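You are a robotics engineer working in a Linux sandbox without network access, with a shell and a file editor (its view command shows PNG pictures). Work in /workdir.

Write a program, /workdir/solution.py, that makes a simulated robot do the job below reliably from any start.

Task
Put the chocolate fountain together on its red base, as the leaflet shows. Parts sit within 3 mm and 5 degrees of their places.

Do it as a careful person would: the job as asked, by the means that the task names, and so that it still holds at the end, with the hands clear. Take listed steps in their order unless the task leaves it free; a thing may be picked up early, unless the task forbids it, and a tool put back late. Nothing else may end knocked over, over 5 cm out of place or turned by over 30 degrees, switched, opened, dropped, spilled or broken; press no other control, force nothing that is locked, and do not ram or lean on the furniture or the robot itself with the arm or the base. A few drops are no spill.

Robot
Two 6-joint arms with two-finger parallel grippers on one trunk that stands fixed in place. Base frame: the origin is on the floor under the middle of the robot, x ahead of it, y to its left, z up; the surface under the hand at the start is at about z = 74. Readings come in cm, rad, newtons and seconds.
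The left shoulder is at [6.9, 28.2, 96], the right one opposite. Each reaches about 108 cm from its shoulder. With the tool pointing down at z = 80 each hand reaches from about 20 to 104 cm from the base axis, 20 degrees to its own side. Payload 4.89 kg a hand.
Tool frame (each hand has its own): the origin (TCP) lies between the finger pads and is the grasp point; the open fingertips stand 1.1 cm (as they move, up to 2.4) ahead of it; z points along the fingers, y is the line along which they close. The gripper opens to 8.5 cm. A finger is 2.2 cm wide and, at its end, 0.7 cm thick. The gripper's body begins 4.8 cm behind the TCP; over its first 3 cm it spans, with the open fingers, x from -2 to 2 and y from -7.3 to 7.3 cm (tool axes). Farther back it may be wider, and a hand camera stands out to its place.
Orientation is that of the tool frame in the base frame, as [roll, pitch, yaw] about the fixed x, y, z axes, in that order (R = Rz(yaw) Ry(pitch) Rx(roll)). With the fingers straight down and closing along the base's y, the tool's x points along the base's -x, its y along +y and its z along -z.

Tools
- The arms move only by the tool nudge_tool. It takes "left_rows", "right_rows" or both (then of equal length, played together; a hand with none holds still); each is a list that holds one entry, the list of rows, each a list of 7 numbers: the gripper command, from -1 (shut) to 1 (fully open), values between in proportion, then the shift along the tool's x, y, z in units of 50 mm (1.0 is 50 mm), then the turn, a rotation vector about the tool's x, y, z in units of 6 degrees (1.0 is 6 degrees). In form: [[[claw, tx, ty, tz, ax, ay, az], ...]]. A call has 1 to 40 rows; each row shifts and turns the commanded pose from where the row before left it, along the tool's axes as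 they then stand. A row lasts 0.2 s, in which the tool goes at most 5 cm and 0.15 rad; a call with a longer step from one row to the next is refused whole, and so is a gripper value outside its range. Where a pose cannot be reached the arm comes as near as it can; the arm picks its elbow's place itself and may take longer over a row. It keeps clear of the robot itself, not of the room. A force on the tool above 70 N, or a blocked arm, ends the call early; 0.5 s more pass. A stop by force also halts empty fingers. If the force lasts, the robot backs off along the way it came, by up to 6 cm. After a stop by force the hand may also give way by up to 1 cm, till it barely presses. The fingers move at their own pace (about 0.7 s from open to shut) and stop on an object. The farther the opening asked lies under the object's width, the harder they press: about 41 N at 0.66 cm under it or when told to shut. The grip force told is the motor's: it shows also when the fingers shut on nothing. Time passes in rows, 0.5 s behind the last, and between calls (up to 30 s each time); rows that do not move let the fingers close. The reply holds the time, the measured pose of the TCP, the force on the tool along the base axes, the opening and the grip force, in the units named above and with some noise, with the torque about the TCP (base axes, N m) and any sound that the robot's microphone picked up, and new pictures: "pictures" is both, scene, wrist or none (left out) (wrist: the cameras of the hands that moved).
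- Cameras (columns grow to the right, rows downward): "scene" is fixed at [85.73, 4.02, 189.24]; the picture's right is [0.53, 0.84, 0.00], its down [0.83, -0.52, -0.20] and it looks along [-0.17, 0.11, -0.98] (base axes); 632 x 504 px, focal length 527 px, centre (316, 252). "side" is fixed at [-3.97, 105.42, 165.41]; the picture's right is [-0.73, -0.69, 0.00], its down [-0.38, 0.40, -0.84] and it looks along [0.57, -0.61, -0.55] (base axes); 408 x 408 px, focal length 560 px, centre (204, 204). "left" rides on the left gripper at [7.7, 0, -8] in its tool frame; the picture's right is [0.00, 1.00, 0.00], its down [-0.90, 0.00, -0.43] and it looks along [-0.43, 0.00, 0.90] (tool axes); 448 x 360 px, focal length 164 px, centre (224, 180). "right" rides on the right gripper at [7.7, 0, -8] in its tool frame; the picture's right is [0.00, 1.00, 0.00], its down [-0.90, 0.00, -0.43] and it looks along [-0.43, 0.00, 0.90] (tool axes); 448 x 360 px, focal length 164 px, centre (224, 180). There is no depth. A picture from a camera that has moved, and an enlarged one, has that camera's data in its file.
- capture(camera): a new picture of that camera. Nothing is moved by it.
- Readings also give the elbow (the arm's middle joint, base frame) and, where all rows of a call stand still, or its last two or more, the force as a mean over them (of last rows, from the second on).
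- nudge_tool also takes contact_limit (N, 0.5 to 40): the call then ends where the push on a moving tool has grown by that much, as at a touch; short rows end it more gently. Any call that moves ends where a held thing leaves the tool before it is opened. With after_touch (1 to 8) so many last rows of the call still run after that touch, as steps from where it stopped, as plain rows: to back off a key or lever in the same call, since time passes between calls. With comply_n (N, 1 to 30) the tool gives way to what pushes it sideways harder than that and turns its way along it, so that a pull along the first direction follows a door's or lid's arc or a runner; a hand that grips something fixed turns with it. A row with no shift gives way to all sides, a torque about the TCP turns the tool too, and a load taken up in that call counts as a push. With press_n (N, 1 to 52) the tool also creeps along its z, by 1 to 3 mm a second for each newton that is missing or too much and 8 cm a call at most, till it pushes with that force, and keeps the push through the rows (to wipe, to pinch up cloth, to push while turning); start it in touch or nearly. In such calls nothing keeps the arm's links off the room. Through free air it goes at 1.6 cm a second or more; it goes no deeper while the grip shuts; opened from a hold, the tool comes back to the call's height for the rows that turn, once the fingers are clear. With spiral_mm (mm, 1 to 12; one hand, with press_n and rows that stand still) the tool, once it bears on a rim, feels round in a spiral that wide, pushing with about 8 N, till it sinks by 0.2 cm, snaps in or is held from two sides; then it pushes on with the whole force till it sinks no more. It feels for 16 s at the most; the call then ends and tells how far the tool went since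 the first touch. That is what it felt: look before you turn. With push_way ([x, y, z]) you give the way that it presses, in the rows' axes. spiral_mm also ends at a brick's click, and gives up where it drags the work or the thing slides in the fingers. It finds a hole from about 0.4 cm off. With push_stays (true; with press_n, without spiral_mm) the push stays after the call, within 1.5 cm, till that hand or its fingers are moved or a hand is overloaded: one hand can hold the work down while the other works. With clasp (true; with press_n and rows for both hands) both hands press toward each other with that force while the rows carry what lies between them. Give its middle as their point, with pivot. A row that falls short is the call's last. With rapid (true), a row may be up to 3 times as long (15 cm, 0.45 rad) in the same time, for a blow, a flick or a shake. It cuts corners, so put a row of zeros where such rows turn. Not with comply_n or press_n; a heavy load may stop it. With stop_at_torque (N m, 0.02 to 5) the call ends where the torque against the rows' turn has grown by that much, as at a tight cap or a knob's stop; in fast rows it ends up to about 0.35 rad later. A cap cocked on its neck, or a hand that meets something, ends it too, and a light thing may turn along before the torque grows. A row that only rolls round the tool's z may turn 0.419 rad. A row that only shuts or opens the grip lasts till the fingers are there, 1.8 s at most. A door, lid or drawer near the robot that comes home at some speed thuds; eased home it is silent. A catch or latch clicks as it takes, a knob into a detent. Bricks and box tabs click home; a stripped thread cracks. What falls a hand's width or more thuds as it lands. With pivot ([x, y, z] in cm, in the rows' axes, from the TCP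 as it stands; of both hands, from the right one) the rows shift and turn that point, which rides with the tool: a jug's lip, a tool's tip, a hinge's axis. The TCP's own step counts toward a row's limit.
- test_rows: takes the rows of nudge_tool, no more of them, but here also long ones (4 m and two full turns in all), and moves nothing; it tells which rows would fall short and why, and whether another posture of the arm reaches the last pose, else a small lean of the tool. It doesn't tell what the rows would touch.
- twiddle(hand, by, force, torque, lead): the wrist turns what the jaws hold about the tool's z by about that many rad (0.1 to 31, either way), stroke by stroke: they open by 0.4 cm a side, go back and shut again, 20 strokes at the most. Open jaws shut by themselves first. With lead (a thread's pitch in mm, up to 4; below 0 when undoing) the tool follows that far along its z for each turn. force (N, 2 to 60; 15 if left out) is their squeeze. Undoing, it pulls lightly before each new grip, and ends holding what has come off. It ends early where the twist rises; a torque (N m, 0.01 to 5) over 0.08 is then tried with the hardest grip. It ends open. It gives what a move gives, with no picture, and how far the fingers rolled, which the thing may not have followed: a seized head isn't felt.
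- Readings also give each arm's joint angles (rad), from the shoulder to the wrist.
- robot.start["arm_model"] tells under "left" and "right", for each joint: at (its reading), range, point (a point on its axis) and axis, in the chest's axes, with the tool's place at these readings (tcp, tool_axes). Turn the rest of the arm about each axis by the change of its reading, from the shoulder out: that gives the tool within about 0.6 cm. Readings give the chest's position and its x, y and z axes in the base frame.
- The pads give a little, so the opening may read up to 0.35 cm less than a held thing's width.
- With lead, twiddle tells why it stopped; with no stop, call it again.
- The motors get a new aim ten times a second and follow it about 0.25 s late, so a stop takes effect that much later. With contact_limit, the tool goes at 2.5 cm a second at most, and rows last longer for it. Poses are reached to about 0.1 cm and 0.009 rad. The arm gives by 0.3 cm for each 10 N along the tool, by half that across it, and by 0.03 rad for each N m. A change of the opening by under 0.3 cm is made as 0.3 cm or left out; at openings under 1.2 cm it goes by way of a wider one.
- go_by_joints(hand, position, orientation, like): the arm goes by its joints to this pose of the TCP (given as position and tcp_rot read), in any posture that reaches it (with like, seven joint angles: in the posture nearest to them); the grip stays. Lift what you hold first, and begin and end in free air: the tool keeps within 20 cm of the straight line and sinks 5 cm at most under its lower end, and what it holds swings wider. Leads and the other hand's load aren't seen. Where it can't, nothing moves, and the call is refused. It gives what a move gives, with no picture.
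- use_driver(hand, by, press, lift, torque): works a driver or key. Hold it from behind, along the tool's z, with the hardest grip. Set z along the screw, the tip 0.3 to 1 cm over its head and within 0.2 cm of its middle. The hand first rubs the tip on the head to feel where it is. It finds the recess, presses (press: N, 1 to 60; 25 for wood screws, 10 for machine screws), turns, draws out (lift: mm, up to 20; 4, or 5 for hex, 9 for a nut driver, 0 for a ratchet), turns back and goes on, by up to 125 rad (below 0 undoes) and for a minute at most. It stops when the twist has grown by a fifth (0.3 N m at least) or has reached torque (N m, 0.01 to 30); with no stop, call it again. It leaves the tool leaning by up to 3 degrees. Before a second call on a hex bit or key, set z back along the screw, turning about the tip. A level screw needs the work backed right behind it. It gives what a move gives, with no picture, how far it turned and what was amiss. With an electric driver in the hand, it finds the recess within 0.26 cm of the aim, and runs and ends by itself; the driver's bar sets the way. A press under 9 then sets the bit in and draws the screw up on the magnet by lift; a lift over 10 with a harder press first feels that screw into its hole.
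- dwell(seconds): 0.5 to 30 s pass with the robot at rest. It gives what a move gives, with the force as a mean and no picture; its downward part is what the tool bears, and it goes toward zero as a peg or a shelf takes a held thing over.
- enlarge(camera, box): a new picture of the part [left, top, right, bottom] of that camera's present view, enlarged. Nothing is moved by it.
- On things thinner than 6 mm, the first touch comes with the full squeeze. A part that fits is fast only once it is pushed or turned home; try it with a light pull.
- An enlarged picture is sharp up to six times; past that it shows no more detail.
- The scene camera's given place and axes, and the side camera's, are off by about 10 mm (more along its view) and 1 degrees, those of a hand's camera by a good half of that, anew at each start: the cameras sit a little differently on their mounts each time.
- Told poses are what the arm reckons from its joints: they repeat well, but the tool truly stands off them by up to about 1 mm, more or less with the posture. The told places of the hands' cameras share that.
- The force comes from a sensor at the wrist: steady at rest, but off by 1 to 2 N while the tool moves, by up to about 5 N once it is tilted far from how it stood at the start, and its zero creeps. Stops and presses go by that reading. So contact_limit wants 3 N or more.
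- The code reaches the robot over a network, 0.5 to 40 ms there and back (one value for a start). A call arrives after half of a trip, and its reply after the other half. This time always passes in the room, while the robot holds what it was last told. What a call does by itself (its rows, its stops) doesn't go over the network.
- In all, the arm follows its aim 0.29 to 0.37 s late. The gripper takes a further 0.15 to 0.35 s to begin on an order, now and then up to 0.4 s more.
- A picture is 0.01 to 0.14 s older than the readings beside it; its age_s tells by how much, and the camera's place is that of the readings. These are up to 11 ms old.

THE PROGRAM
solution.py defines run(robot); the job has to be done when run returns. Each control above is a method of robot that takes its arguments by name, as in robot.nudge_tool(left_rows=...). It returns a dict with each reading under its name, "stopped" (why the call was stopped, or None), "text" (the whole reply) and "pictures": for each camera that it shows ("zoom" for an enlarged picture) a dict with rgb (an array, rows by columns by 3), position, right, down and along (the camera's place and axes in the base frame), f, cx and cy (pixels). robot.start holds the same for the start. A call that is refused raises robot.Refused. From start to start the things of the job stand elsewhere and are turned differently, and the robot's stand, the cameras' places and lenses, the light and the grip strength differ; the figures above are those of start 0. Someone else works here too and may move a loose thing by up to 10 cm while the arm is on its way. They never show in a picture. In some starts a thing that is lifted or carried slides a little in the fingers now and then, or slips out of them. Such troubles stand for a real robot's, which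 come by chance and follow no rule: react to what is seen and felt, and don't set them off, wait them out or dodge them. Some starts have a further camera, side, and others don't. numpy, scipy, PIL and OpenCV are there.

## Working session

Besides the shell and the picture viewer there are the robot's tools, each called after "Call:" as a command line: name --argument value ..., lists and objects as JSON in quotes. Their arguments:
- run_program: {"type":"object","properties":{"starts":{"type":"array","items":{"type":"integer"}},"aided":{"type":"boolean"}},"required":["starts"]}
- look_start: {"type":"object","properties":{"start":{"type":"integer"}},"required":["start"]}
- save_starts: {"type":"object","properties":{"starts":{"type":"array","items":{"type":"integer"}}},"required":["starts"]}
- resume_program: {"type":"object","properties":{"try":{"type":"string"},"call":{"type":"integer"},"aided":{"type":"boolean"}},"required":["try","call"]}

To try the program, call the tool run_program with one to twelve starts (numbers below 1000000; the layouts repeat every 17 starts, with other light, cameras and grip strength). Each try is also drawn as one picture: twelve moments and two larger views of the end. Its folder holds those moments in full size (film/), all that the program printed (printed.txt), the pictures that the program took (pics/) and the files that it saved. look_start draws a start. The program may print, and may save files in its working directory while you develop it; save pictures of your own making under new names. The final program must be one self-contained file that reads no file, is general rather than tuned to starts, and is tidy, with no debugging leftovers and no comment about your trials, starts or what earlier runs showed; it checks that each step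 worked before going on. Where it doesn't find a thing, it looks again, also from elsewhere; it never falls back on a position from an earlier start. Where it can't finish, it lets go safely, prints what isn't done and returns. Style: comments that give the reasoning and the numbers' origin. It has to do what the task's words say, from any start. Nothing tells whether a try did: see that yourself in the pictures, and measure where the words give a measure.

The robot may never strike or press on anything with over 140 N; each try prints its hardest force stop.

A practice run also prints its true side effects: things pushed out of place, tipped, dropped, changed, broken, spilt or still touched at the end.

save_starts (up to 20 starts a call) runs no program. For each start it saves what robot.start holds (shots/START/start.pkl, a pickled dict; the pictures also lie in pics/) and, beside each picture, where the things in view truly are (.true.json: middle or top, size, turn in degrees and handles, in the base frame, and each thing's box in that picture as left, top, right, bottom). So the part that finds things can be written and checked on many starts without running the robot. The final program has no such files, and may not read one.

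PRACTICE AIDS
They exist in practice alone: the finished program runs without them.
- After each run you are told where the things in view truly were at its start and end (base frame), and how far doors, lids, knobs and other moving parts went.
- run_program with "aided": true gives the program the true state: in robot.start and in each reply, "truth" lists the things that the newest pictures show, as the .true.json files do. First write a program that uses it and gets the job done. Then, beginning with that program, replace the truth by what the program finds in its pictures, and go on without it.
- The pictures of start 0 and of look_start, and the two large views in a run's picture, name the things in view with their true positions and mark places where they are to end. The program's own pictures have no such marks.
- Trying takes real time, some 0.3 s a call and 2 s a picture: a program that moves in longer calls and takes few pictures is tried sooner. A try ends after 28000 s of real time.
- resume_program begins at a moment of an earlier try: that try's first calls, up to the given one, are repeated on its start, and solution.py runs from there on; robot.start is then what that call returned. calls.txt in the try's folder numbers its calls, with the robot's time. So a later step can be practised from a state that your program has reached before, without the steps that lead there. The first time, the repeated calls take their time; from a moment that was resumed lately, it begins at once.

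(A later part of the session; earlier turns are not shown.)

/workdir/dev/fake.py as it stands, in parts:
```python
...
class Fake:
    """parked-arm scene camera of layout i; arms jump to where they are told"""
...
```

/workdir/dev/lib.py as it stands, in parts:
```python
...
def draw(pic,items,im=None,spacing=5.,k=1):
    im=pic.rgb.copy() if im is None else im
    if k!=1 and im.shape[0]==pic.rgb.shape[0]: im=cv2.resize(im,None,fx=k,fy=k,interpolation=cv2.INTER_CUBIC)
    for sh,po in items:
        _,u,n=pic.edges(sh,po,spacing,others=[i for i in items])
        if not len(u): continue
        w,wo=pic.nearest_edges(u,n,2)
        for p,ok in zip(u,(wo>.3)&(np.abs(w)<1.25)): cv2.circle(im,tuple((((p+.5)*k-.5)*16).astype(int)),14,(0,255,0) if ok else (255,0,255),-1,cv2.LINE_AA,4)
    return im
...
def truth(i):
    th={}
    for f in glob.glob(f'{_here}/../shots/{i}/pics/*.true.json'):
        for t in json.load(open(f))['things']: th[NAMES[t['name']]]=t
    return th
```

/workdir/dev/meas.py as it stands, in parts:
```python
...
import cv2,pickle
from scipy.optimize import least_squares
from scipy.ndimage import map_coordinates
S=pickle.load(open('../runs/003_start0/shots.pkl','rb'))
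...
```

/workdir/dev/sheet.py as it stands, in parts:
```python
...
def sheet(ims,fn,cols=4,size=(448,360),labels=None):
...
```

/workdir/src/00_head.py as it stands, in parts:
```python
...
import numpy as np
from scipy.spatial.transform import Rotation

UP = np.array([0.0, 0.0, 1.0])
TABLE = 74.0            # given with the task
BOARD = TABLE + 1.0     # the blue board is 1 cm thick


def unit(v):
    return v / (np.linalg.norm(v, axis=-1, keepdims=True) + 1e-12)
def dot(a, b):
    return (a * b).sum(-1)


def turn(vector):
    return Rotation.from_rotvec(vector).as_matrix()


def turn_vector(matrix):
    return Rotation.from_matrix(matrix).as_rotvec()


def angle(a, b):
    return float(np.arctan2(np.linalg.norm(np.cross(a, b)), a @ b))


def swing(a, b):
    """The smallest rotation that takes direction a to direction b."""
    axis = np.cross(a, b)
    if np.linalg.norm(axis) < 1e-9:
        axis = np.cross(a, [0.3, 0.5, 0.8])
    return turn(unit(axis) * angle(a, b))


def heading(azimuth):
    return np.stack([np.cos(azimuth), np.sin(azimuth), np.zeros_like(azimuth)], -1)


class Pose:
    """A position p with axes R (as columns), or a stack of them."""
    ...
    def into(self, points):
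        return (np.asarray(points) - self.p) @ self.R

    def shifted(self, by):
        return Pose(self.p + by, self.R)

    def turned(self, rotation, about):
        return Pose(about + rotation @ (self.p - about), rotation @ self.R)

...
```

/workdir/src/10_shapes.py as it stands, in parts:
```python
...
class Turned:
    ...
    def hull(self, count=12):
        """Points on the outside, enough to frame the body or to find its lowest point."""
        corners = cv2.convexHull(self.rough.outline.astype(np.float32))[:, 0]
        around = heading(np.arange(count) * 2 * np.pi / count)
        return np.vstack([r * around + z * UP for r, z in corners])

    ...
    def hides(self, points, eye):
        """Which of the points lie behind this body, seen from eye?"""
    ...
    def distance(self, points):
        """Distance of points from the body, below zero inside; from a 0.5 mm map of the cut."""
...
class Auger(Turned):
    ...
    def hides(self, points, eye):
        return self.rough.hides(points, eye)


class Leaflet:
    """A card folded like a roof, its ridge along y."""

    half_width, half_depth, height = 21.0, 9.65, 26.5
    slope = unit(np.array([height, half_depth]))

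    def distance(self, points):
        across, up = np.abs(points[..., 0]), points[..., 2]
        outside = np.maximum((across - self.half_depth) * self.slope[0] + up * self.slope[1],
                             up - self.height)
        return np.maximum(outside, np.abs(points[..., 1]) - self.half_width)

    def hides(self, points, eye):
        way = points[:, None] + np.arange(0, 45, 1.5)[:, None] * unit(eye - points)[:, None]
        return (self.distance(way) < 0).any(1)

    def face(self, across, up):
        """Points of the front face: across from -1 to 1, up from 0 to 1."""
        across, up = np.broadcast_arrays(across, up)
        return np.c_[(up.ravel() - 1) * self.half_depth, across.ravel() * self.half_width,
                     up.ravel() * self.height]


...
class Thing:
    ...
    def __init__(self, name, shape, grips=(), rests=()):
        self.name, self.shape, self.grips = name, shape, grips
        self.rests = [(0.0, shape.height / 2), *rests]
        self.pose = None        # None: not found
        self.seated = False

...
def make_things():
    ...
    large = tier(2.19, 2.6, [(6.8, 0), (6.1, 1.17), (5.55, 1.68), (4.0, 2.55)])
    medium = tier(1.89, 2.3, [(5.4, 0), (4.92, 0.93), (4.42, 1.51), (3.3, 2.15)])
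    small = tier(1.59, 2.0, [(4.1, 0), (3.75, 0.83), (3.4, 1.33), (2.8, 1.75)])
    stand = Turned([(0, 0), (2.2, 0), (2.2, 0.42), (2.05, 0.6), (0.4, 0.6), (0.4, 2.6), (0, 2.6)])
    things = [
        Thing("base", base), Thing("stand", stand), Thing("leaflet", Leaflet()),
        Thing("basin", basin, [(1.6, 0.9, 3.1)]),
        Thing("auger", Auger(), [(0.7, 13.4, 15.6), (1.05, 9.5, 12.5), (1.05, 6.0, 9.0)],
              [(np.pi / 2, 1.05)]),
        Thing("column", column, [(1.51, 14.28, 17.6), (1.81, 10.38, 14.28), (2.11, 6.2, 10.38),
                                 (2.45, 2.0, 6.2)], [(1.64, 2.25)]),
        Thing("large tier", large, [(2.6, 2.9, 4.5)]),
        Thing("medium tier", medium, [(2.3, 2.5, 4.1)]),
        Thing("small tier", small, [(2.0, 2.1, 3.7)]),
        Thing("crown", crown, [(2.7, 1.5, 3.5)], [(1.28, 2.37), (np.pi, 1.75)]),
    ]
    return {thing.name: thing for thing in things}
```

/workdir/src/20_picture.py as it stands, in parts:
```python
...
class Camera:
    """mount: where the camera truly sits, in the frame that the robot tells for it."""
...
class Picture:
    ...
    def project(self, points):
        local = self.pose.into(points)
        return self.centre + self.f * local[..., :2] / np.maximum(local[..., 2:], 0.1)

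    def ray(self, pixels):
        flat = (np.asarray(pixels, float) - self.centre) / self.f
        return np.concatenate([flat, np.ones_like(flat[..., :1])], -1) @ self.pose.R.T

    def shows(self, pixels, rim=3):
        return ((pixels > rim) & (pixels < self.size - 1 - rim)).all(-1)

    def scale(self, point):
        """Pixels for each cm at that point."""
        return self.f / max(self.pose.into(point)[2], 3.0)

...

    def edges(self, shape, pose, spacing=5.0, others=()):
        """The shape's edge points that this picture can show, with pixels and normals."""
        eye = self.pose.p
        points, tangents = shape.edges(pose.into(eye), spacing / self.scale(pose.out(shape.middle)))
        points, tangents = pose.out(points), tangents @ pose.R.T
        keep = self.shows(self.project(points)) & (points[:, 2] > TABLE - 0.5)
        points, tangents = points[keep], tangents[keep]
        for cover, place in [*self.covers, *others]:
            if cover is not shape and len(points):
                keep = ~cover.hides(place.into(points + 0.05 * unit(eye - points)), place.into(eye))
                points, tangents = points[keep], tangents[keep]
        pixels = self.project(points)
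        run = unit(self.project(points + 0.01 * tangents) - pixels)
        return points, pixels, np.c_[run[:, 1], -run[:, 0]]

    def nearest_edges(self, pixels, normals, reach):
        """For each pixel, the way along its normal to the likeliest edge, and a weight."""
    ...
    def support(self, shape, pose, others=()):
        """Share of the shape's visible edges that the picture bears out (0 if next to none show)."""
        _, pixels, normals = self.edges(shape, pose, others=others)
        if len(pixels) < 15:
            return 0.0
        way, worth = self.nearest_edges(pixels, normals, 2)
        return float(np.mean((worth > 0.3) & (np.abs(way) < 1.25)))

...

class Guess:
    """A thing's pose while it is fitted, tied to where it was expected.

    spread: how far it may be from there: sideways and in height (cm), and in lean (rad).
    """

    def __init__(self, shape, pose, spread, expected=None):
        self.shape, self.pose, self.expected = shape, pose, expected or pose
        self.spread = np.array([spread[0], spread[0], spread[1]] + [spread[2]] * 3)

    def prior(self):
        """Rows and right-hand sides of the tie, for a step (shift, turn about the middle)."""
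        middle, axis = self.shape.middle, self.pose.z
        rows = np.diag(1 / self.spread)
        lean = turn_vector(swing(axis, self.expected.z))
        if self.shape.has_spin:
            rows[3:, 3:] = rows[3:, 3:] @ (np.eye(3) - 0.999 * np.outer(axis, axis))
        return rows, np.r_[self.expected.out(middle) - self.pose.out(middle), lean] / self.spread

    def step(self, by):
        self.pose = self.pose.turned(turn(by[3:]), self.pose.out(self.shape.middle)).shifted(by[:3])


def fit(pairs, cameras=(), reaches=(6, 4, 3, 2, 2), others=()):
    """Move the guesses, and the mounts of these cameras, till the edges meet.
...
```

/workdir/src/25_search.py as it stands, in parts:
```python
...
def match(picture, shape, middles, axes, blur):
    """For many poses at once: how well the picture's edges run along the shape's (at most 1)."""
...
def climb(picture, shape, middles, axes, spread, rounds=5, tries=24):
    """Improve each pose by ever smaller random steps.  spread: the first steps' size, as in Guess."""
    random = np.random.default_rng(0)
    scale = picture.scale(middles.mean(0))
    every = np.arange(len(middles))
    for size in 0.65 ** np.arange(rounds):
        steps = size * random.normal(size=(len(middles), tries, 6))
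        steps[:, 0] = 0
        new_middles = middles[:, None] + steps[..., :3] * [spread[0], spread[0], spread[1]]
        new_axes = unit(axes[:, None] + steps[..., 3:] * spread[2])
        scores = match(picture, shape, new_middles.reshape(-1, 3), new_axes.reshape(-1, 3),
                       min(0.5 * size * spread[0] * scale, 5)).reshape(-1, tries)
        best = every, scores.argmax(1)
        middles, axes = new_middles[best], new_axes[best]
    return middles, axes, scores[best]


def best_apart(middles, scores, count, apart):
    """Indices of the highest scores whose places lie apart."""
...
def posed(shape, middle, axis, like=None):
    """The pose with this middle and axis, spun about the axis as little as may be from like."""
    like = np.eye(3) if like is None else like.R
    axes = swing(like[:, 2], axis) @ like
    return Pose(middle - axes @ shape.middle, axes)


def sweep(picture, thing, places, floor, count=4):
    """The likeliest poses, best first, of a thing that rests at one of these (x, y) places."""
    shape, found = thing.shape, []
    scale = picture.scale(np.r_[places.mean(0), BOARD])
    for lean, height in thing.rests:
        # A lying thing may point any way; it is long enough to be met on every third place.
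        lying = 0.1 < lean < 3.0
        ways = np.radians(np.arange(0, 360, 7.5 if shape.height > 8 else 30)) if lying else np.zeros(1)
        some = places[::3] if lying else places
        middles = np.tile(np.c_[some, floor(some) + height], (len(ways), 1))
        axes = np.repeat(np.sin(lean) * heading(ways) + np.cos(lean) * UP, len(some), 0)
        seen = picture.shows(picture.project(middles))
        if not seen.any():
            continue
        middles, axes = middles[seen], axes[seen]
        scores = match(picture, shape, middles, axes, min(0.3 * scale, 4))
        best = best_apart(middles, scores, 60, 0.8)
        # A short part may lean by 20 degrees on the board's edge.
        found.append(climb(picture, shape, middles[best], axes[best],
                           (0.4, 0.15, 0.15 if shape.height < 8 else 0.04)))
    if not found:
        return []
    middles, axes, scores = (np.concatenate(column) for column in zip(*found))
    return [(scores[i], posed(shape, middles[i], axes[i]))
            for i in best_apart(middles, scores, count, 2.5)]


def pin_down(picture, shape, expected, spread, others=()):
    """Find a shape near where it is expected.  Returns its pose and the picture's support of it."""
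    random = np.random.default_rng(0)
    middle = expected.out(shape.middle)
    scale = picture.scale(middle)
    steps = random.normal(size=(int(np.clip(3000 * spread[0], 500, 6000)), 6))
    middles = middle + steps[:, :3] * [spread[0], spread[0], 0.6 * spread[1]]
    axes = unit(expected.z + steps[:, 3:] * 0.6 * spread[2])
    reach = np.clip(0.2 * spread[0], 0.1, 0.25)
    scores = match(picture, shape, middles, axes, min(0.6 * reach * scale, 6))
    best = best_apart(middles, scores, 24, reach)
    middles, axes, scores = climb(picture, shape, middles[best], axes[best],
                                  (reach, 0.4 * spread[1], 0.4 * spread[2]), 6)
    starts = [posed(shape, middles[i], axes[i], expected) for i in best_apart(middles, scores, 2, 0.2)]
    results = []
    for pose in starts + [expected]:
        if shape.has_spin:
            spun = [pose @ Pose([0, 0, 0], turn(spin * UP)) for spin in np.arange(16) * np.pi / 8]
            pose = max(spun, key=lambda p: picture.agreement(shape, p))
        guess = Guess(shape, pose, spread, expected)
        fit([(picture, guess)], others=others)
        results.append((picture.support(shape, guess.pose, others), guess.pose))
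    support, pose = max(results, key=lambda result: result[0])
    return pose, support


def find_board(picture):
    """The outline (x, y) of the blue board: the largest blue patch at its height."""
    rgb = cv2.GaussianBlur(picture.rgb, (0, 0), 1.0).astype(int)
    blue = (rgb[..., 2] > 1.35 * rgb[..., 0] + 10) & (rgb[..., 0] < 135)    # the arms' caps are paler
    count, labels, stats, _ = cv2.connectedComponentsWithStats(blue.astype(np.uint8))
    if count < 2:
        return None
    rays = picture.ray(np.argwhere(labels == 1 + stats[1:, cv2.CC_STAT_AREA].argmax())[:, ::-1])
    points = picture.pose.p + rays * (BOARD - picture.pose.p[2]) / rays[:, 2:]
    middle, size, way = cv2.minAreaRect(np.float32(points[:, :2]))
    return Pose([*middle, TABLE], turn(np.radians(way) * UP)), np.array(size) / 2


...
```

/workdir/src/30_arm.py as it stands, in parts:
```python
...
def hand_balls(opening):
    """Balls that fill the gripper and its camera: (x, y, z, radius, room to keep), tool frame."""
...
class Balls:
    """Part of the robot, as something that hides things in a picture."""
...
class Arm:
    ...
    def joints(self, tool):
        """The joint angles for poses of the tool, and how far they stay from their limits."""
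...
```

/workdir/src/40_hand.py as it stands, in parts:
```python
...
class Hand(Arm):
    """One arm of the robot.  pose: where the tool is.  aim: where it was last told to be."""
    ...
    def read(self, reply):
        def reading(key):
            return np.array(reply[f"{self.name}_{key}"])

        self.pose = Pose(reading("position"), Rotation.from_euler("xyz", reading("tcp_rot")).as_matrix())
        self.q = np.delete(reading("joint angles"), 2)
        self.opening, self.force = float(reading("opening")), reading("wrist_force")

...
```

View /workdir/pics/a.png

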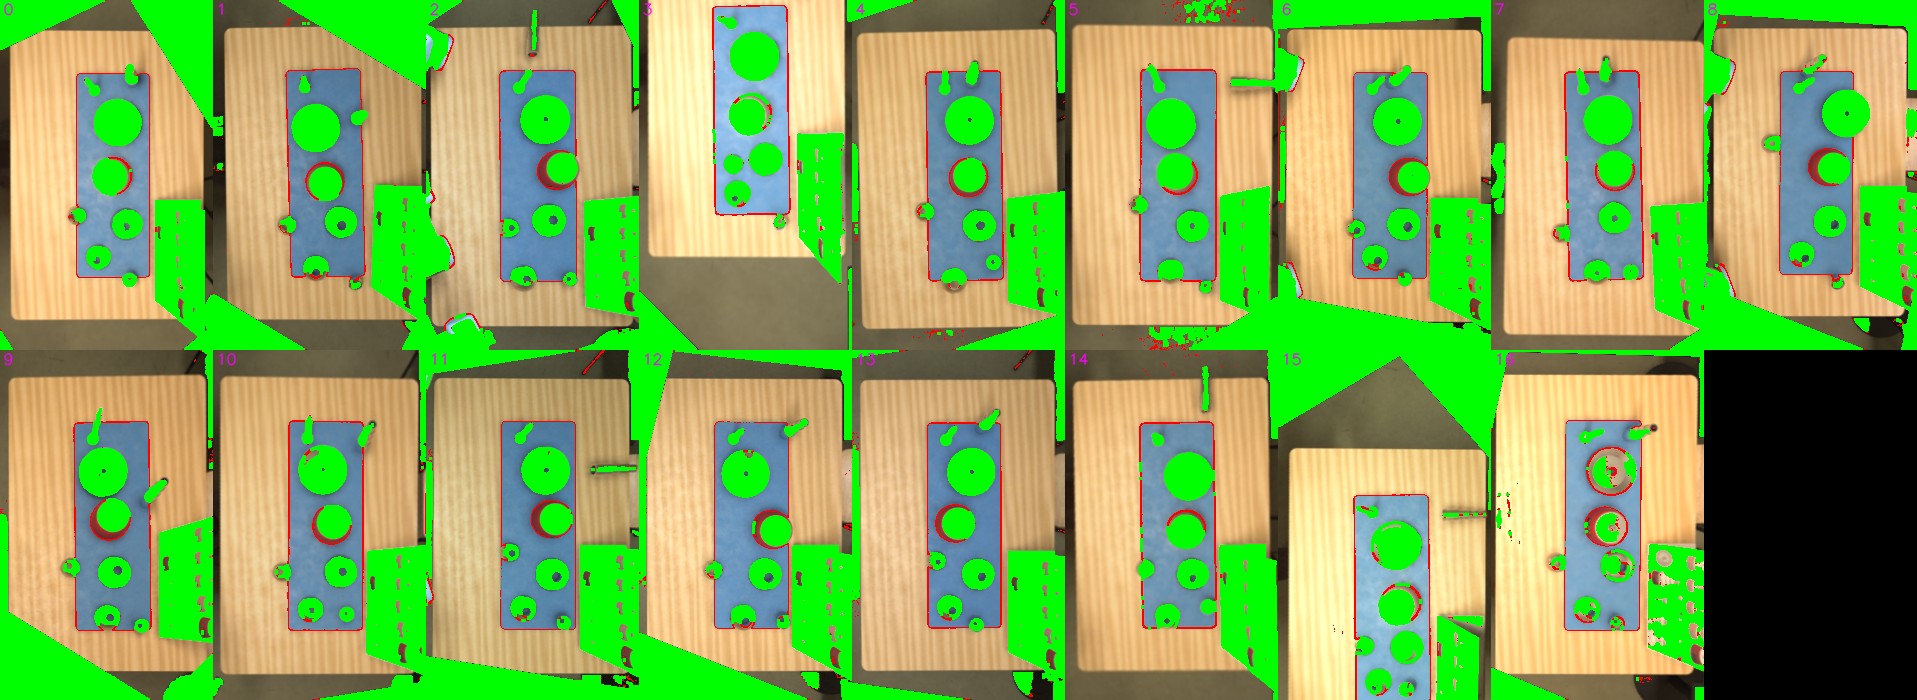

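```bash
cd /workdir && python3 - <<'E'
s=open('src/20_picture.py').read()
a=s.index("class Guess:")
s=s[:a]+'''def fit(picture, shape, pose, expected, spread, others=()):
    """Move the pose till the shape's edges meet the picture's.

    spread: how far it may be from expected: sideways and in height (cm), and in lean (rad).
    others: the (shape, pose) of further things that may hide it.
    Gauss-Newton, with the edges sought anew and nearer (reach, in pixels) in each round.
    """
    spread = np.array([spread[0], spread[0], spread[1]] + [spread[2]] * 3)
    eye = picture.pose
    for reach in (6, 4, 3, 2, 2):
        points, pixels, normals = picture.edges(shape, pose, others)
        if len(points) < 6:
            break
        way, worth = picture.nearest_edges(pixels, normals, reach)
        local, middle = eye.into(points), pose.out(shape.middle)
        pull = np.c_[normals, -dot(normals, local[:, :2]) / local[:, 2]] * picture.f / local[:, 2:]
        pull = pull @ eye.R.T                   # pixels for each cm that a point moves
        rows = np.c_[pull, np.cross(points - middle, pull)]
        tie = np.diag(1 / spread)
        if shape.has_spin:
            tie[3:, 3:] = tie[3:, 3:] @ (np.eye(3) - 0.999 * np.outer(pose.z, pose.z))
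        off = np.r_[expected.out(shape.middle) - middle, turn_vector(swing(pose.z, expected.z))] / spread
        step = np.zeros(6)
        for width in (reach, reach / 2, reach / 3, reach / 3):
            # Wrong matches fade out.  Neighbouring points err alike, hence the low weight.
            weight = 0.3 * worth / (1 + ((way - rows @ step) / width) ** 2) ** 2
            step = np.linalg.solve(tie.T @ tie + rows.T @ (weight[:, None] * rows),
                                   tie.T @ off + rows.T @ (weight * way))
        pose = pose.turned(turn(step[3:]), middle).shifted(step[:3])
    return pose
'''
s=s.replace("def edges(self, shape, pose, spacing=5.0, others=()):","def edges(self, shape, pose, others=(), spacing=5.0):").replace("self.edges(shape, pose, others=others)","self.edges(shape, pose, others)")
s=s.replace('''    def shows(self, pixels, rim=3):''','''    def sample(self, image, points):
        """The values that an image of this picture's size has where these points show."""
        u, v = np.moveaxis(np.clip(self.project(points) + 0.5, 0, self.size - 1).astype(int), -1, 0)
        return image[v, u]

    def shows(self, pixels, rim=3):''')
open('src/20_picture.py','w').write(s)

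s=open('src/25_search.py').read()
a=s.index("def sweep(");b=s.index("def pin_down(")
s=s[:a]+'''def sweep(picture, thing, places):
    """The likeliest poses, best first, of a thing at rest.  places(height): where its middle may be."""
    shape, found = thing.shape, []
    for lean, height in thing.rests:
        some = places(height)
        if not len(some):
            continue
        # A lying thing may point any way; it is long enough to be met on every third place.
        lying = 0.1 < lean < 3.0
        ways = np.radians(np.arange(0, 360, 7.5 if shape.height > 8 else 30)) if lying else np.zeros(1)
        some = some[::max(3, len(some) // 3000)] if lying else some
        middles = np.tile(some, (len(ways), 1))
        axes = np.repeat(np.sin(lean) * heading(ways) + np.cos(lean) * UP, len(some), 0)
        scores = match(picture, shape, middles, axes, min(0.3 * picture.scale(some.mean(0)), 4))
        best = best_apart(middles, scores, 60, 0.8)
        # A short part may lean by 20 degrees on the board's edge.
        middles, axes, scores = climb(picture, shape, middles[best], axes[best],
                                      (0.4, 0.15, 0.15 if shape.height < 8 else 0.04))
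        found += [(scores[i] - 0.1 * (lean > 0), posed(shape, middles[i], axes[i]))
                  for i in best_apart(middles, scores, 3, 2.5)]
    return [pose for _, pose in sorted(found, key=lambda item: -item[0])]


'''+s[b:]
s=s.replace('''        guess = Guess(shape, pose, spread, expected)
        fit([(picture, guess)], others=others)
        results.append((picture.support(shape, guess.pose, others), guess.pose))
''','''        pose = fit(picture, shape, pose, expected, spread, others)
        results.append((picture.support(shape, pose, others), pose))
''').replace("as in Guess","as in fit")
a=s.index("def find_board(")
s=s[:a]+'''def warmth(picture):
    """How red against blue each pixel is: about 0.55 on the wood, -0.45 on the board."""
    rgb = cv2.GaussianBlur(picture.rgb, (0, 0), 1.0).astype(np.float32) + 8
    return np.log(rgb[..., 0] / rgb[..., 2]), rgb[..., 0]


def find_board(picture):
    """The pose, y along it, of the largest blue patch if that has the board's size, or None."""
    _, labels, stats, _ = cv2.connectedComponentsWithStats(np.uint8(warmth(picture)[0] < -0.12))
    for label in 1 + np.argsort(-stats[1:, cv2.CC_STAT_AREA])[:4]:
        rays = picture.ray(np.argwhere(labels == label)[:, ::-1])
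        points = picture.pose.p + rays * (BOARD - picture.pose.p[2]) / rays[:, 2:]
        middle, size, way = cv2.minAreaRect(np.float32(points[:, :2]))
        if np.abs(np.sort(size) / 2 - BOARD_HALF).max() < 5:
            way = (way + 90 * (size[0] > size[1]) + 90) % 180 - 90
            return Pose([*middle, TABLE], turn(np.radians(way) * UP))
    return None


def find_leaflet(picture, shape, paper, board):
    """The pose at which paper (a mask) fills the leaflet's face and ends at its foot and sides."""
    paper = cv2.morphologyEx(np.uint8(paper), cv2.MORPH_CLOSE, np.ones((9, 9), np.uint8))  # the print
    paper = cv2.GaussianBlur(2 * np.float32(paper) - 1, (0, 0), 1.5)
    paper[[0, -1]] = paper[:, [0, -1]] = 0
    line, ends = np.linspace(0, 1, 9), np.array([[-1.0], [1.0]])
    inside = np.vstack([shape.face(1.9 * line - 0.95, np.array([[0.03], [0.35], [0.65], [0.97]])),
                        shape.face(0.96 * ends, line)])
    beyond = np.vstack([shape.face(2 * line - 1, np.array([[-0.03], [-0.06]])),
                        shape.face(1.05 * ends, line)])
    points, weights = np.vstack([inside, beyond]), np.r_[np.ones(len(inside)), -np.ones(len(beyond))]
    random = np.random.default_rng(0)
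    guesses = random.uniform([10, -50, -0.6], [38, 50, 0.6], (12000, 3))     # behind the board
    for size in 0.6 ** np.arange(6):
        poses = board @ Pose(guesses * [1, 1, 0], turn(guesses * UP))
        scores = picture.sample(paper, poses.p[:, None] + points @ poses.R.transpose(0, 2, 1)) @ weights
        best = np.argsort(-scores)[:20]
        guesses = np.repeat(guesses[best], 100, 0) + size * random.normal(size=(2000, 3)) * [2, 2, 0.08]
    return poses[best[0]]
'''
open('src/25_search.py','w').write(s)
s=open('src/00_head.py').read()
s=s.replace('''BOARD = TABLE + 1.0     # the blue board is 1 cm thick
''','''BOARD = TABLE + 1.0     # the blue board is 1 cm thick
BOARD_HALF = np.array([15.0, 42.0])                 # half its depth and length
TABLE_FROM, TABLE_TO = (-43.0, -66.0), (35.0, 66.0)  # the table's corners, from the board's middle
''').replace("from scipy.spatial","from scipy.optimize import least_squares\nfrom scipy.spatial")
open('src/00_head.py','w').write(s)
s=open('src/10_shapes.py').read()
s=s.replace('''        self.rests = [(0.0, shape.height / 2), *rests]
''','''        self.rests = rests or [(0.0, shape.height / 2)]
''').replace('''              [(np.pi / 2, 1.05)]),''','''              [(0.0, 0.6 + 7.8), (np.pi / 2, 1.05)]),       # upright, it is on its stand''').replace("[(1.64, 2.25)]","[(0.0, 8.8), (1.64, 2.25)]").replace("[(1.28, 2.37), (np.pi, 1.75)]","[(0.0, 1.75), (1.28, 2.37), (np.pi, 1.75)]")
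s=s.replace('''    half_width, half_depth, height = 21.0''','''    half_width, half_depth, height = 21.0''')
open('src/10_shapes.py','w').write(s)
E
sed -i 's/pic.edges(sh,po,spacing,others=\[i for i in items\])/pic.edges(sh,po,items,spacing)/' dev/lib.py
cat > src/50_bench.py <<'E'
# ---------------------------------------------------------------------------------------------
# Keeping track of the things
# ---------------------------------------------------------------------------------------------

SURE = 0.55     # the least support of a thing that counts as seen
BY_SIZE = ("basin", "base", "large tier", "medium tier", "column", "small tier", "auger", "crown")


class Bench:
    """The table with its things, and the looking that keeps their poses true."""

    def __init__(self, robot):
        self.things = make_things()
        self.hands = [Hand(robot, "left"), Hand(robot, "right")]
        self.scene = Camera(robot, "scene")
        self.board = None

    def floor(self, points, rim=0.0):
        """Height of the board or table under points; rim widens the board."""
        on_board = (np.abs(self.board.into(points)[..., :2]) < BOARD_HALF + rim).all(-1)
        return np.where(on_board, BOARD, TABLE)

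    def table(self, step, rim=0.0):
        """A grid of points on the table and board, this far from the table's edge."""
        x, y = (np.arange(low + rim, high - rim, step) for low, high in zip(TABLE_FROM, TABLE_TO))
        points = self.board.out(np.stack(np.meshgrid(x, y, 0.0), -1).reshape(-1, 3))
        return np.c_[points[:, :2], self.floor(points)]

    def others(self, *but):
        return [(thing.shape, thing.pose) for thing in self.things.values()
                if thing.pose and thing not in but]

    def covers(self):
        """The arms, as things that hide."""
        balls = [hand.balls(hand.q, hand_balls(hand.opening)) for hand in self.hands]
        return [(Balls(centres[0], radii), Pose([0, 0, 0])) for centres, radii, _ in balls]

    def measure(self, camera, thing, expected, spread):
        """Enlarge the place where a thing is expected.  Returns its pose and the support of that."""
        room = 0.5 + 2 * spread[0]
        frame = expected.out(thing.shape.hull())[:, None] + room * np.vstack([np.eye(3), -np.eye(3)])
        picture = camera.picture(self.covers(), frame.reshape(-1, 3))
        if picture is None:
            return expected, 0.0
        return pin_down(picture, thing.shape, expected, spread, self.others(thing))

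    def grounded(self, thing, pose, eye):
        """From afar the size tells little of the depth: slide along the sight to the resting height."""
        _, height = min(thing.rests, key=lambda rest: abs(rest[0] - angle(pose.z, UP)))
        middle = pose.out(thing.shape.middle)
        sight = (middle - eye) / (middle - eye)[2]
        floor = self.floor(middle + (BOARD + height - middle[2]) * sight)
        return pose.shifted((floor + height - middle[2]) * sight)

    def colours(self, picture):
        """Masks of what is neither wood nor board, and of pale paper, by the colours in this light."""
        warm, red = warmth(picture)
        points = self.table(2.0, 3.0)
        points = points[picture.shows(picture.project(points))]
        board, wood = points[points[:, 2] == BOARD], points[points[:, 2] == TABLE]
        blue = np.percentile(picture.sample(warm, board), 30) if len(board) > 30 else -0.45
        brown, bright = (np.median(picture.sample(image, wood)) if len(wood) > 30 else usual
                         for image, usual in ((warm, 0.55), (red, 220)))
        share = (warm - blue) / (brown - blue)
        foreign = (share > 0.25) & ((share < 0.75) | (red < 0.65 * bright))
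        return foreign, (share > 0.3) & (share < 0.85) & (red > 0.55 * bright)

    def search(self, picture, thing):
        """Look for a thing all over a wide picture; the likely places are checked close up."""
        eye, others = picture.pose.p, self.others(thing)
        # Thin lines of mixed colour, as along the board's edge, are no things.
        foreign = cv2.morphologyEx(np.uint8(self.colours(picture)[0]), cv2.MORPH_OPEN,
                                   np.ones((3, 3), np.uint8))
        foreign = cv2.GaussianBlur(np.float32(foreign), (0, 0), max(picture.f / (eye[2] - TABLE), 2))

        def places(height):
            middles = self.table(0.5, 1.5) + height * UP
            middles = middles[picture.shows(picture.project(middles))]
            middles = middles[picture.sample(foreign, middles) > 0.2]
            for shape, pose in others + picture.covers:
                middles = middles[~shape.hides(pose.into(middles), pose.into(eye))]
            for shape, pose in others:
                middles = middles[shape.distance(pose.into(middles)) > 1.0]
            return middles

        best, most = None, SURE
        for guess in sweep(picture, thing, places)[:5]:
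            pose, support = self.measure(picture.camera, thing, guess, (0.6, 1.2, 0.12))
            if support > most:
                best, most = self.grounded(thing, pose, eye), support
            if support > 0.8:
                break
        return best
E
cat > dev/t_survey.py <<'E'
from fake import *
ims=[];log=[]
_m=Bench.measure
def m(self,cam,thing,exp,spread):
    r=_m(self,cam,thing,exp,spread);log.append((thing.name,r[0].out(thing.shape.middle),angle(r[0].z,UP),r[1]));return r
Bench.measure=m
for i in map(int,sys.argv[1:] or range(17)):
    f=Fake(i);b=Bench(f);tr=truth(i)
    for h in b.hands: h.q=h.joints(h.rest)[0]
    p=b.scene.picture(b.covers());b.board=find_board(p);L=b.things['leaflet'];t=time.time()
    L.pose=find_leaflet(p,L.shape,b.colours(p)[1],b.board)
    out=f"{i} leaf {(L.pose.p-tr['leaflet']['centre'])[:2].round(0) if 'leaflet' in tr else b.board.into(L.pose.p)[:2].round(0)} {turn_vector(L.pose.R)[2]:.2f}"
    for n in BY_SIZE:
        log.clear();T=b.things[n];T.pose=b.search(p,T)
        out+=f" |{n[:3]}"
        for _,mid,a,s in log:
            ok=np.linalg.norm((mid-tr[n]['centre'])[:2])<4.5 and abs(np.degrees(a)-tr[n]['tilt'])<15
            out+=f" {'' if ok else 'x'}{s*100:.0f}"
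        if T.pose is None or np.linalg.norm(T.middle-tr[n]['centre'])>4.5: out+=' MISS'
    print(out,round(time.time()-t),flush=True)
    im=draw(p,b.others(L),spacing=4)
    cv2.polylines(im,[p.project(L.pose.out(L.shape.face(np.array([-1,1,1,-1]),np.array([0,0,1,1])))).astype(np.int32)],True,(255,0,0));ims.append(im)
sheet(ims,'../pics/a.png',5,(400,320),sys.argv[1:] or list(range(17)))
E
cd dev && python3 t_survey.py
```

```text
0 leaf [20. 30.] -0.44 |bas 88 |bas x47 73 x27 |lar 59 x29 x14 |med 79 x58 x32 |col x34 82 |sma x48 x47 96 |aug x51 x14 x10 x5 x6 MISS |cro 87 13
1 leaf [28. 24.] 0.03 |bas 80 x26 x18 |bas 87 |lar 98 |med 98 |col 86 |sma x46 98 |aug x38 65 x29 x10 x10 |cro x34 x32 x35 x38 x37 MISS 12
2 leaf [3. 1.] -0.01 |bas 79 x18 x18 |bas 83 |lar 99 |med 93 |col x32 x40 x39 66 x29 |sma 97 |aug 67 x18 x21 x14 x11 |cro 93 11
3 leaf [24. 26.] -0.15 |bas 79 39 x23 |bas x43 64 x27 |lar 98 |med 96 |col x52 x44 x41 x33 x29 MISS |sma x53 97 |aug 71 x31 x26 x16 x15 |cro x44 x29 x37 x40 x31 MISS 12
4 leaf [ 1. -1.] -0.08 |bas 78 x20 x20 |bas 93 |lar 97 |med x43 97 |col x46 x48 x42 x21 x22 MISS |sma 95 |aug x65 62 x20 x10 x9 MISS |cro x42 x55 88 11
5 leaf [-3. -2.] -0.10 |bas 80 x26 39 |bas 72 x39 x23 |lar 86 |med 90 |col x48 x36 x26 x17 28 MISS |sma x45 x20 94 |aug x39 x59 x18 x18 x23 MISS |cro x50 x38 x26 x21 89 17
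6 leaf [-0. -1.] -0.04 |bas 79 x20 x23 |bas 85 |lar 98 |med 99 |col x34 87 |sma 94 |aug 68 x22 x21 x7 x8 |cro x30 92 13
7 leaf [26. 33.] -0.25 |bas 73 x19 x21 |bas 81 |lar 80 x31 x24 |med 89 |col x39 x48 x50 x20 x24 MISS |sma 97 |aug x28 x14 x40 x12 x9 MISS |cro 86 14
8 leaf [28. 24.] -0.02 |bas 72 x16 x19 |bas 81 |lar 96 |med 98 |col x42 87 |sma 82 |aug 68 x19 x16 x6 x8 |cro x26 x35 x21 x45 x34 MISS 14
9 leaf [29. 24.] 0.01 |bas 74 x19 x27 |bas 86 |lar 98 |med 99 |col x41 x34 82 |sma 94 |aug 67 x33 x20 x36 x9 |cro 94 15
10 leaf [-3. -2.] -0.13 |bas 79 x21 x21 |bas 87 |lar 97 |med 95 |col x52 x38 x38 x30 x29 MISS |sma 93 |aug x39 x22 x32 x14 x9 MISS |cro 89 15
11 leaf [-1.  1.] -0.04 |bas 74 x19 x25 |bas 83 |lar 97 |med 98 |col x35 x38 x39 76 x11 |sma 98 |aug 67 x12 x14 x9 x8 |cro x37 93 13
12 leaf [25. 27.] -0.06 |bas 81 |bas 83 |lar 97 |med 96 |col x42 83 |sma 92 |aug 74 x13 x15 x12 x11 |cro x39 x26 x46 88 10
13 leaf [-1. -4.] -0.02 |bas 73 x27 x24 |bas 88 |lar 95 |med 94 |col x39 x39 x44 x34 x15 MISS |sma 91 |aug 71 x18 x15 x11 x10 |cro 96 13
14 leaf [-0. -4.] -0.10 |bas 92 |bas x34 83 |lar 91 |med 92 |col x46 x33 x46 x35 60 |sma x35 x38 86 |aug x57 60 x16 x6 x11 |cro 90 12
15 leaf [-5. -6.] -0.08 |bas 78 x23 32 |bas x44 72 x27 |lar 97 |med 97 |col x26 x29 x16 27 x29 MISS |sma x37 95 |aug x20 73 x20 x18 x24 |cro 86 12
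16 leaf [29. 27.] 0.01 |bas 74 x18 x14 |bas 85 |lar 95 |med 94 |col x33 72 x31 x18 x14 |sma 81 |aug 63 x14 x11 x6 x7 |cro x26 86 13
```

View /workdir/pics/a.png

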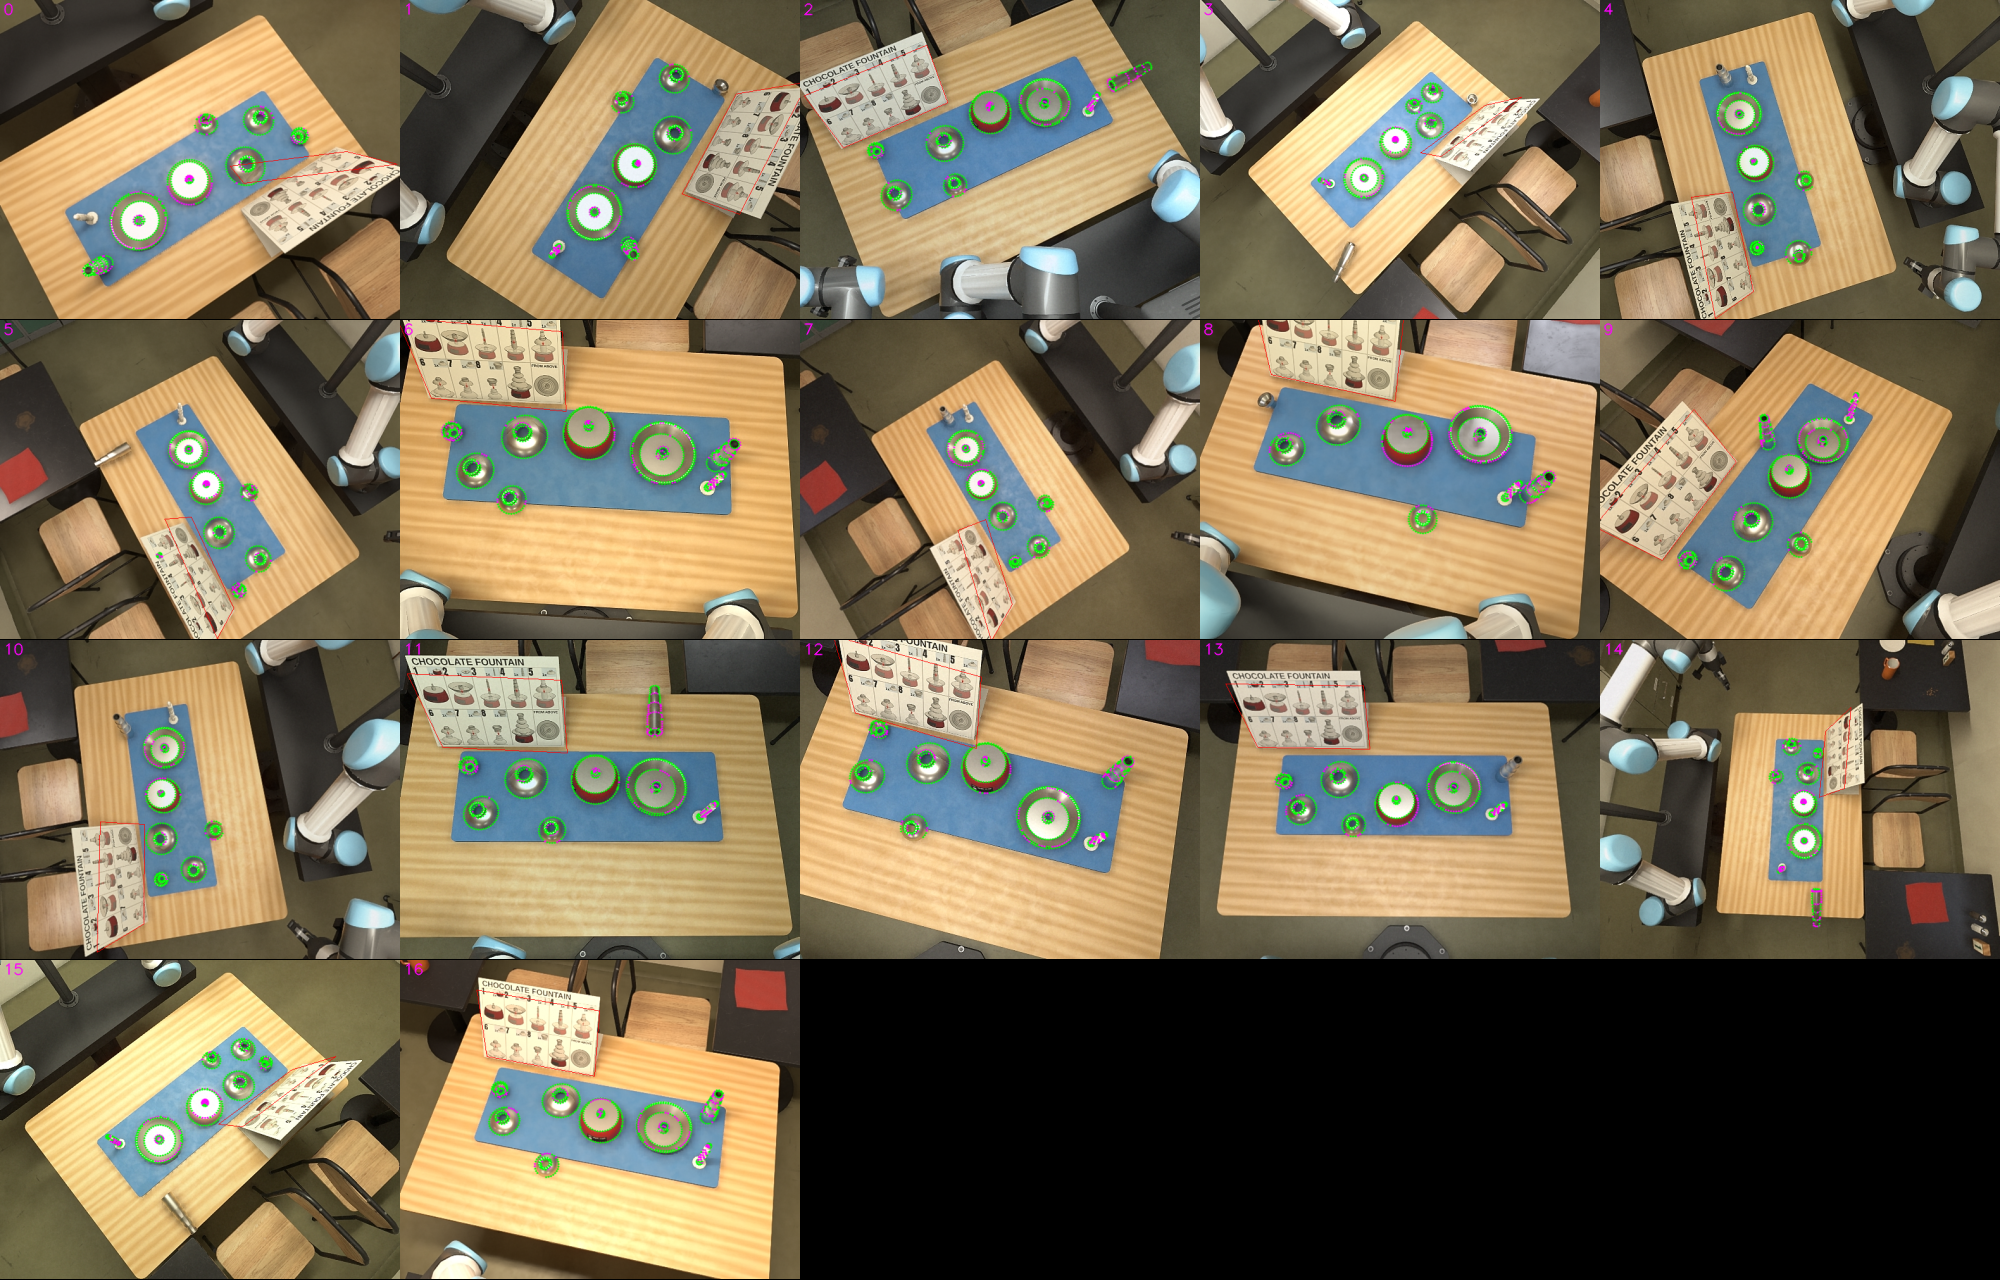

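```bash
cd /workdir/dev && cat > t_leaf.py <<'E'
from fake import *
ims=[]
for i in range(17):
    tr=truth(i)
    if 'leaflet' not in tr: continue
    st=pickle.load(open(f'../shots/{i}/start.pkl','rb'))
    for cam in ('scene','side'):
        if cam not in st['pictures'] or (cam=='scene' and i not in(2,4,10,11)): continue
        p=Picture(Fake(i).full if cam=='scene' else st['pictures'][cam],type('C',(),{'mount':Pose([0,0,0])}))
        c=np.array(tr['leaflet']['centre'])*[1,1,0]+[0,0,74];im=p.rgb.copy()
        for pts,col in (([[-9.65,-21,0],[-9.65,21,0],[9.65,21,26.5],[9.65,-21,26.5]],(255,0,0)),([[-9.65,-21,0],[-9.65,21,0],[9.65,21,0],[9.65,-21,0]],(0,255,0))):
            cv2.polylines(im,[p.project(c+pts).astype(np.int32)],True,col)
        ims.append(im)
sheet(ims[:8],'../pics/a.png',4,(450,400))
E
python3 t_leaf.py
```

```text
(no output)
```

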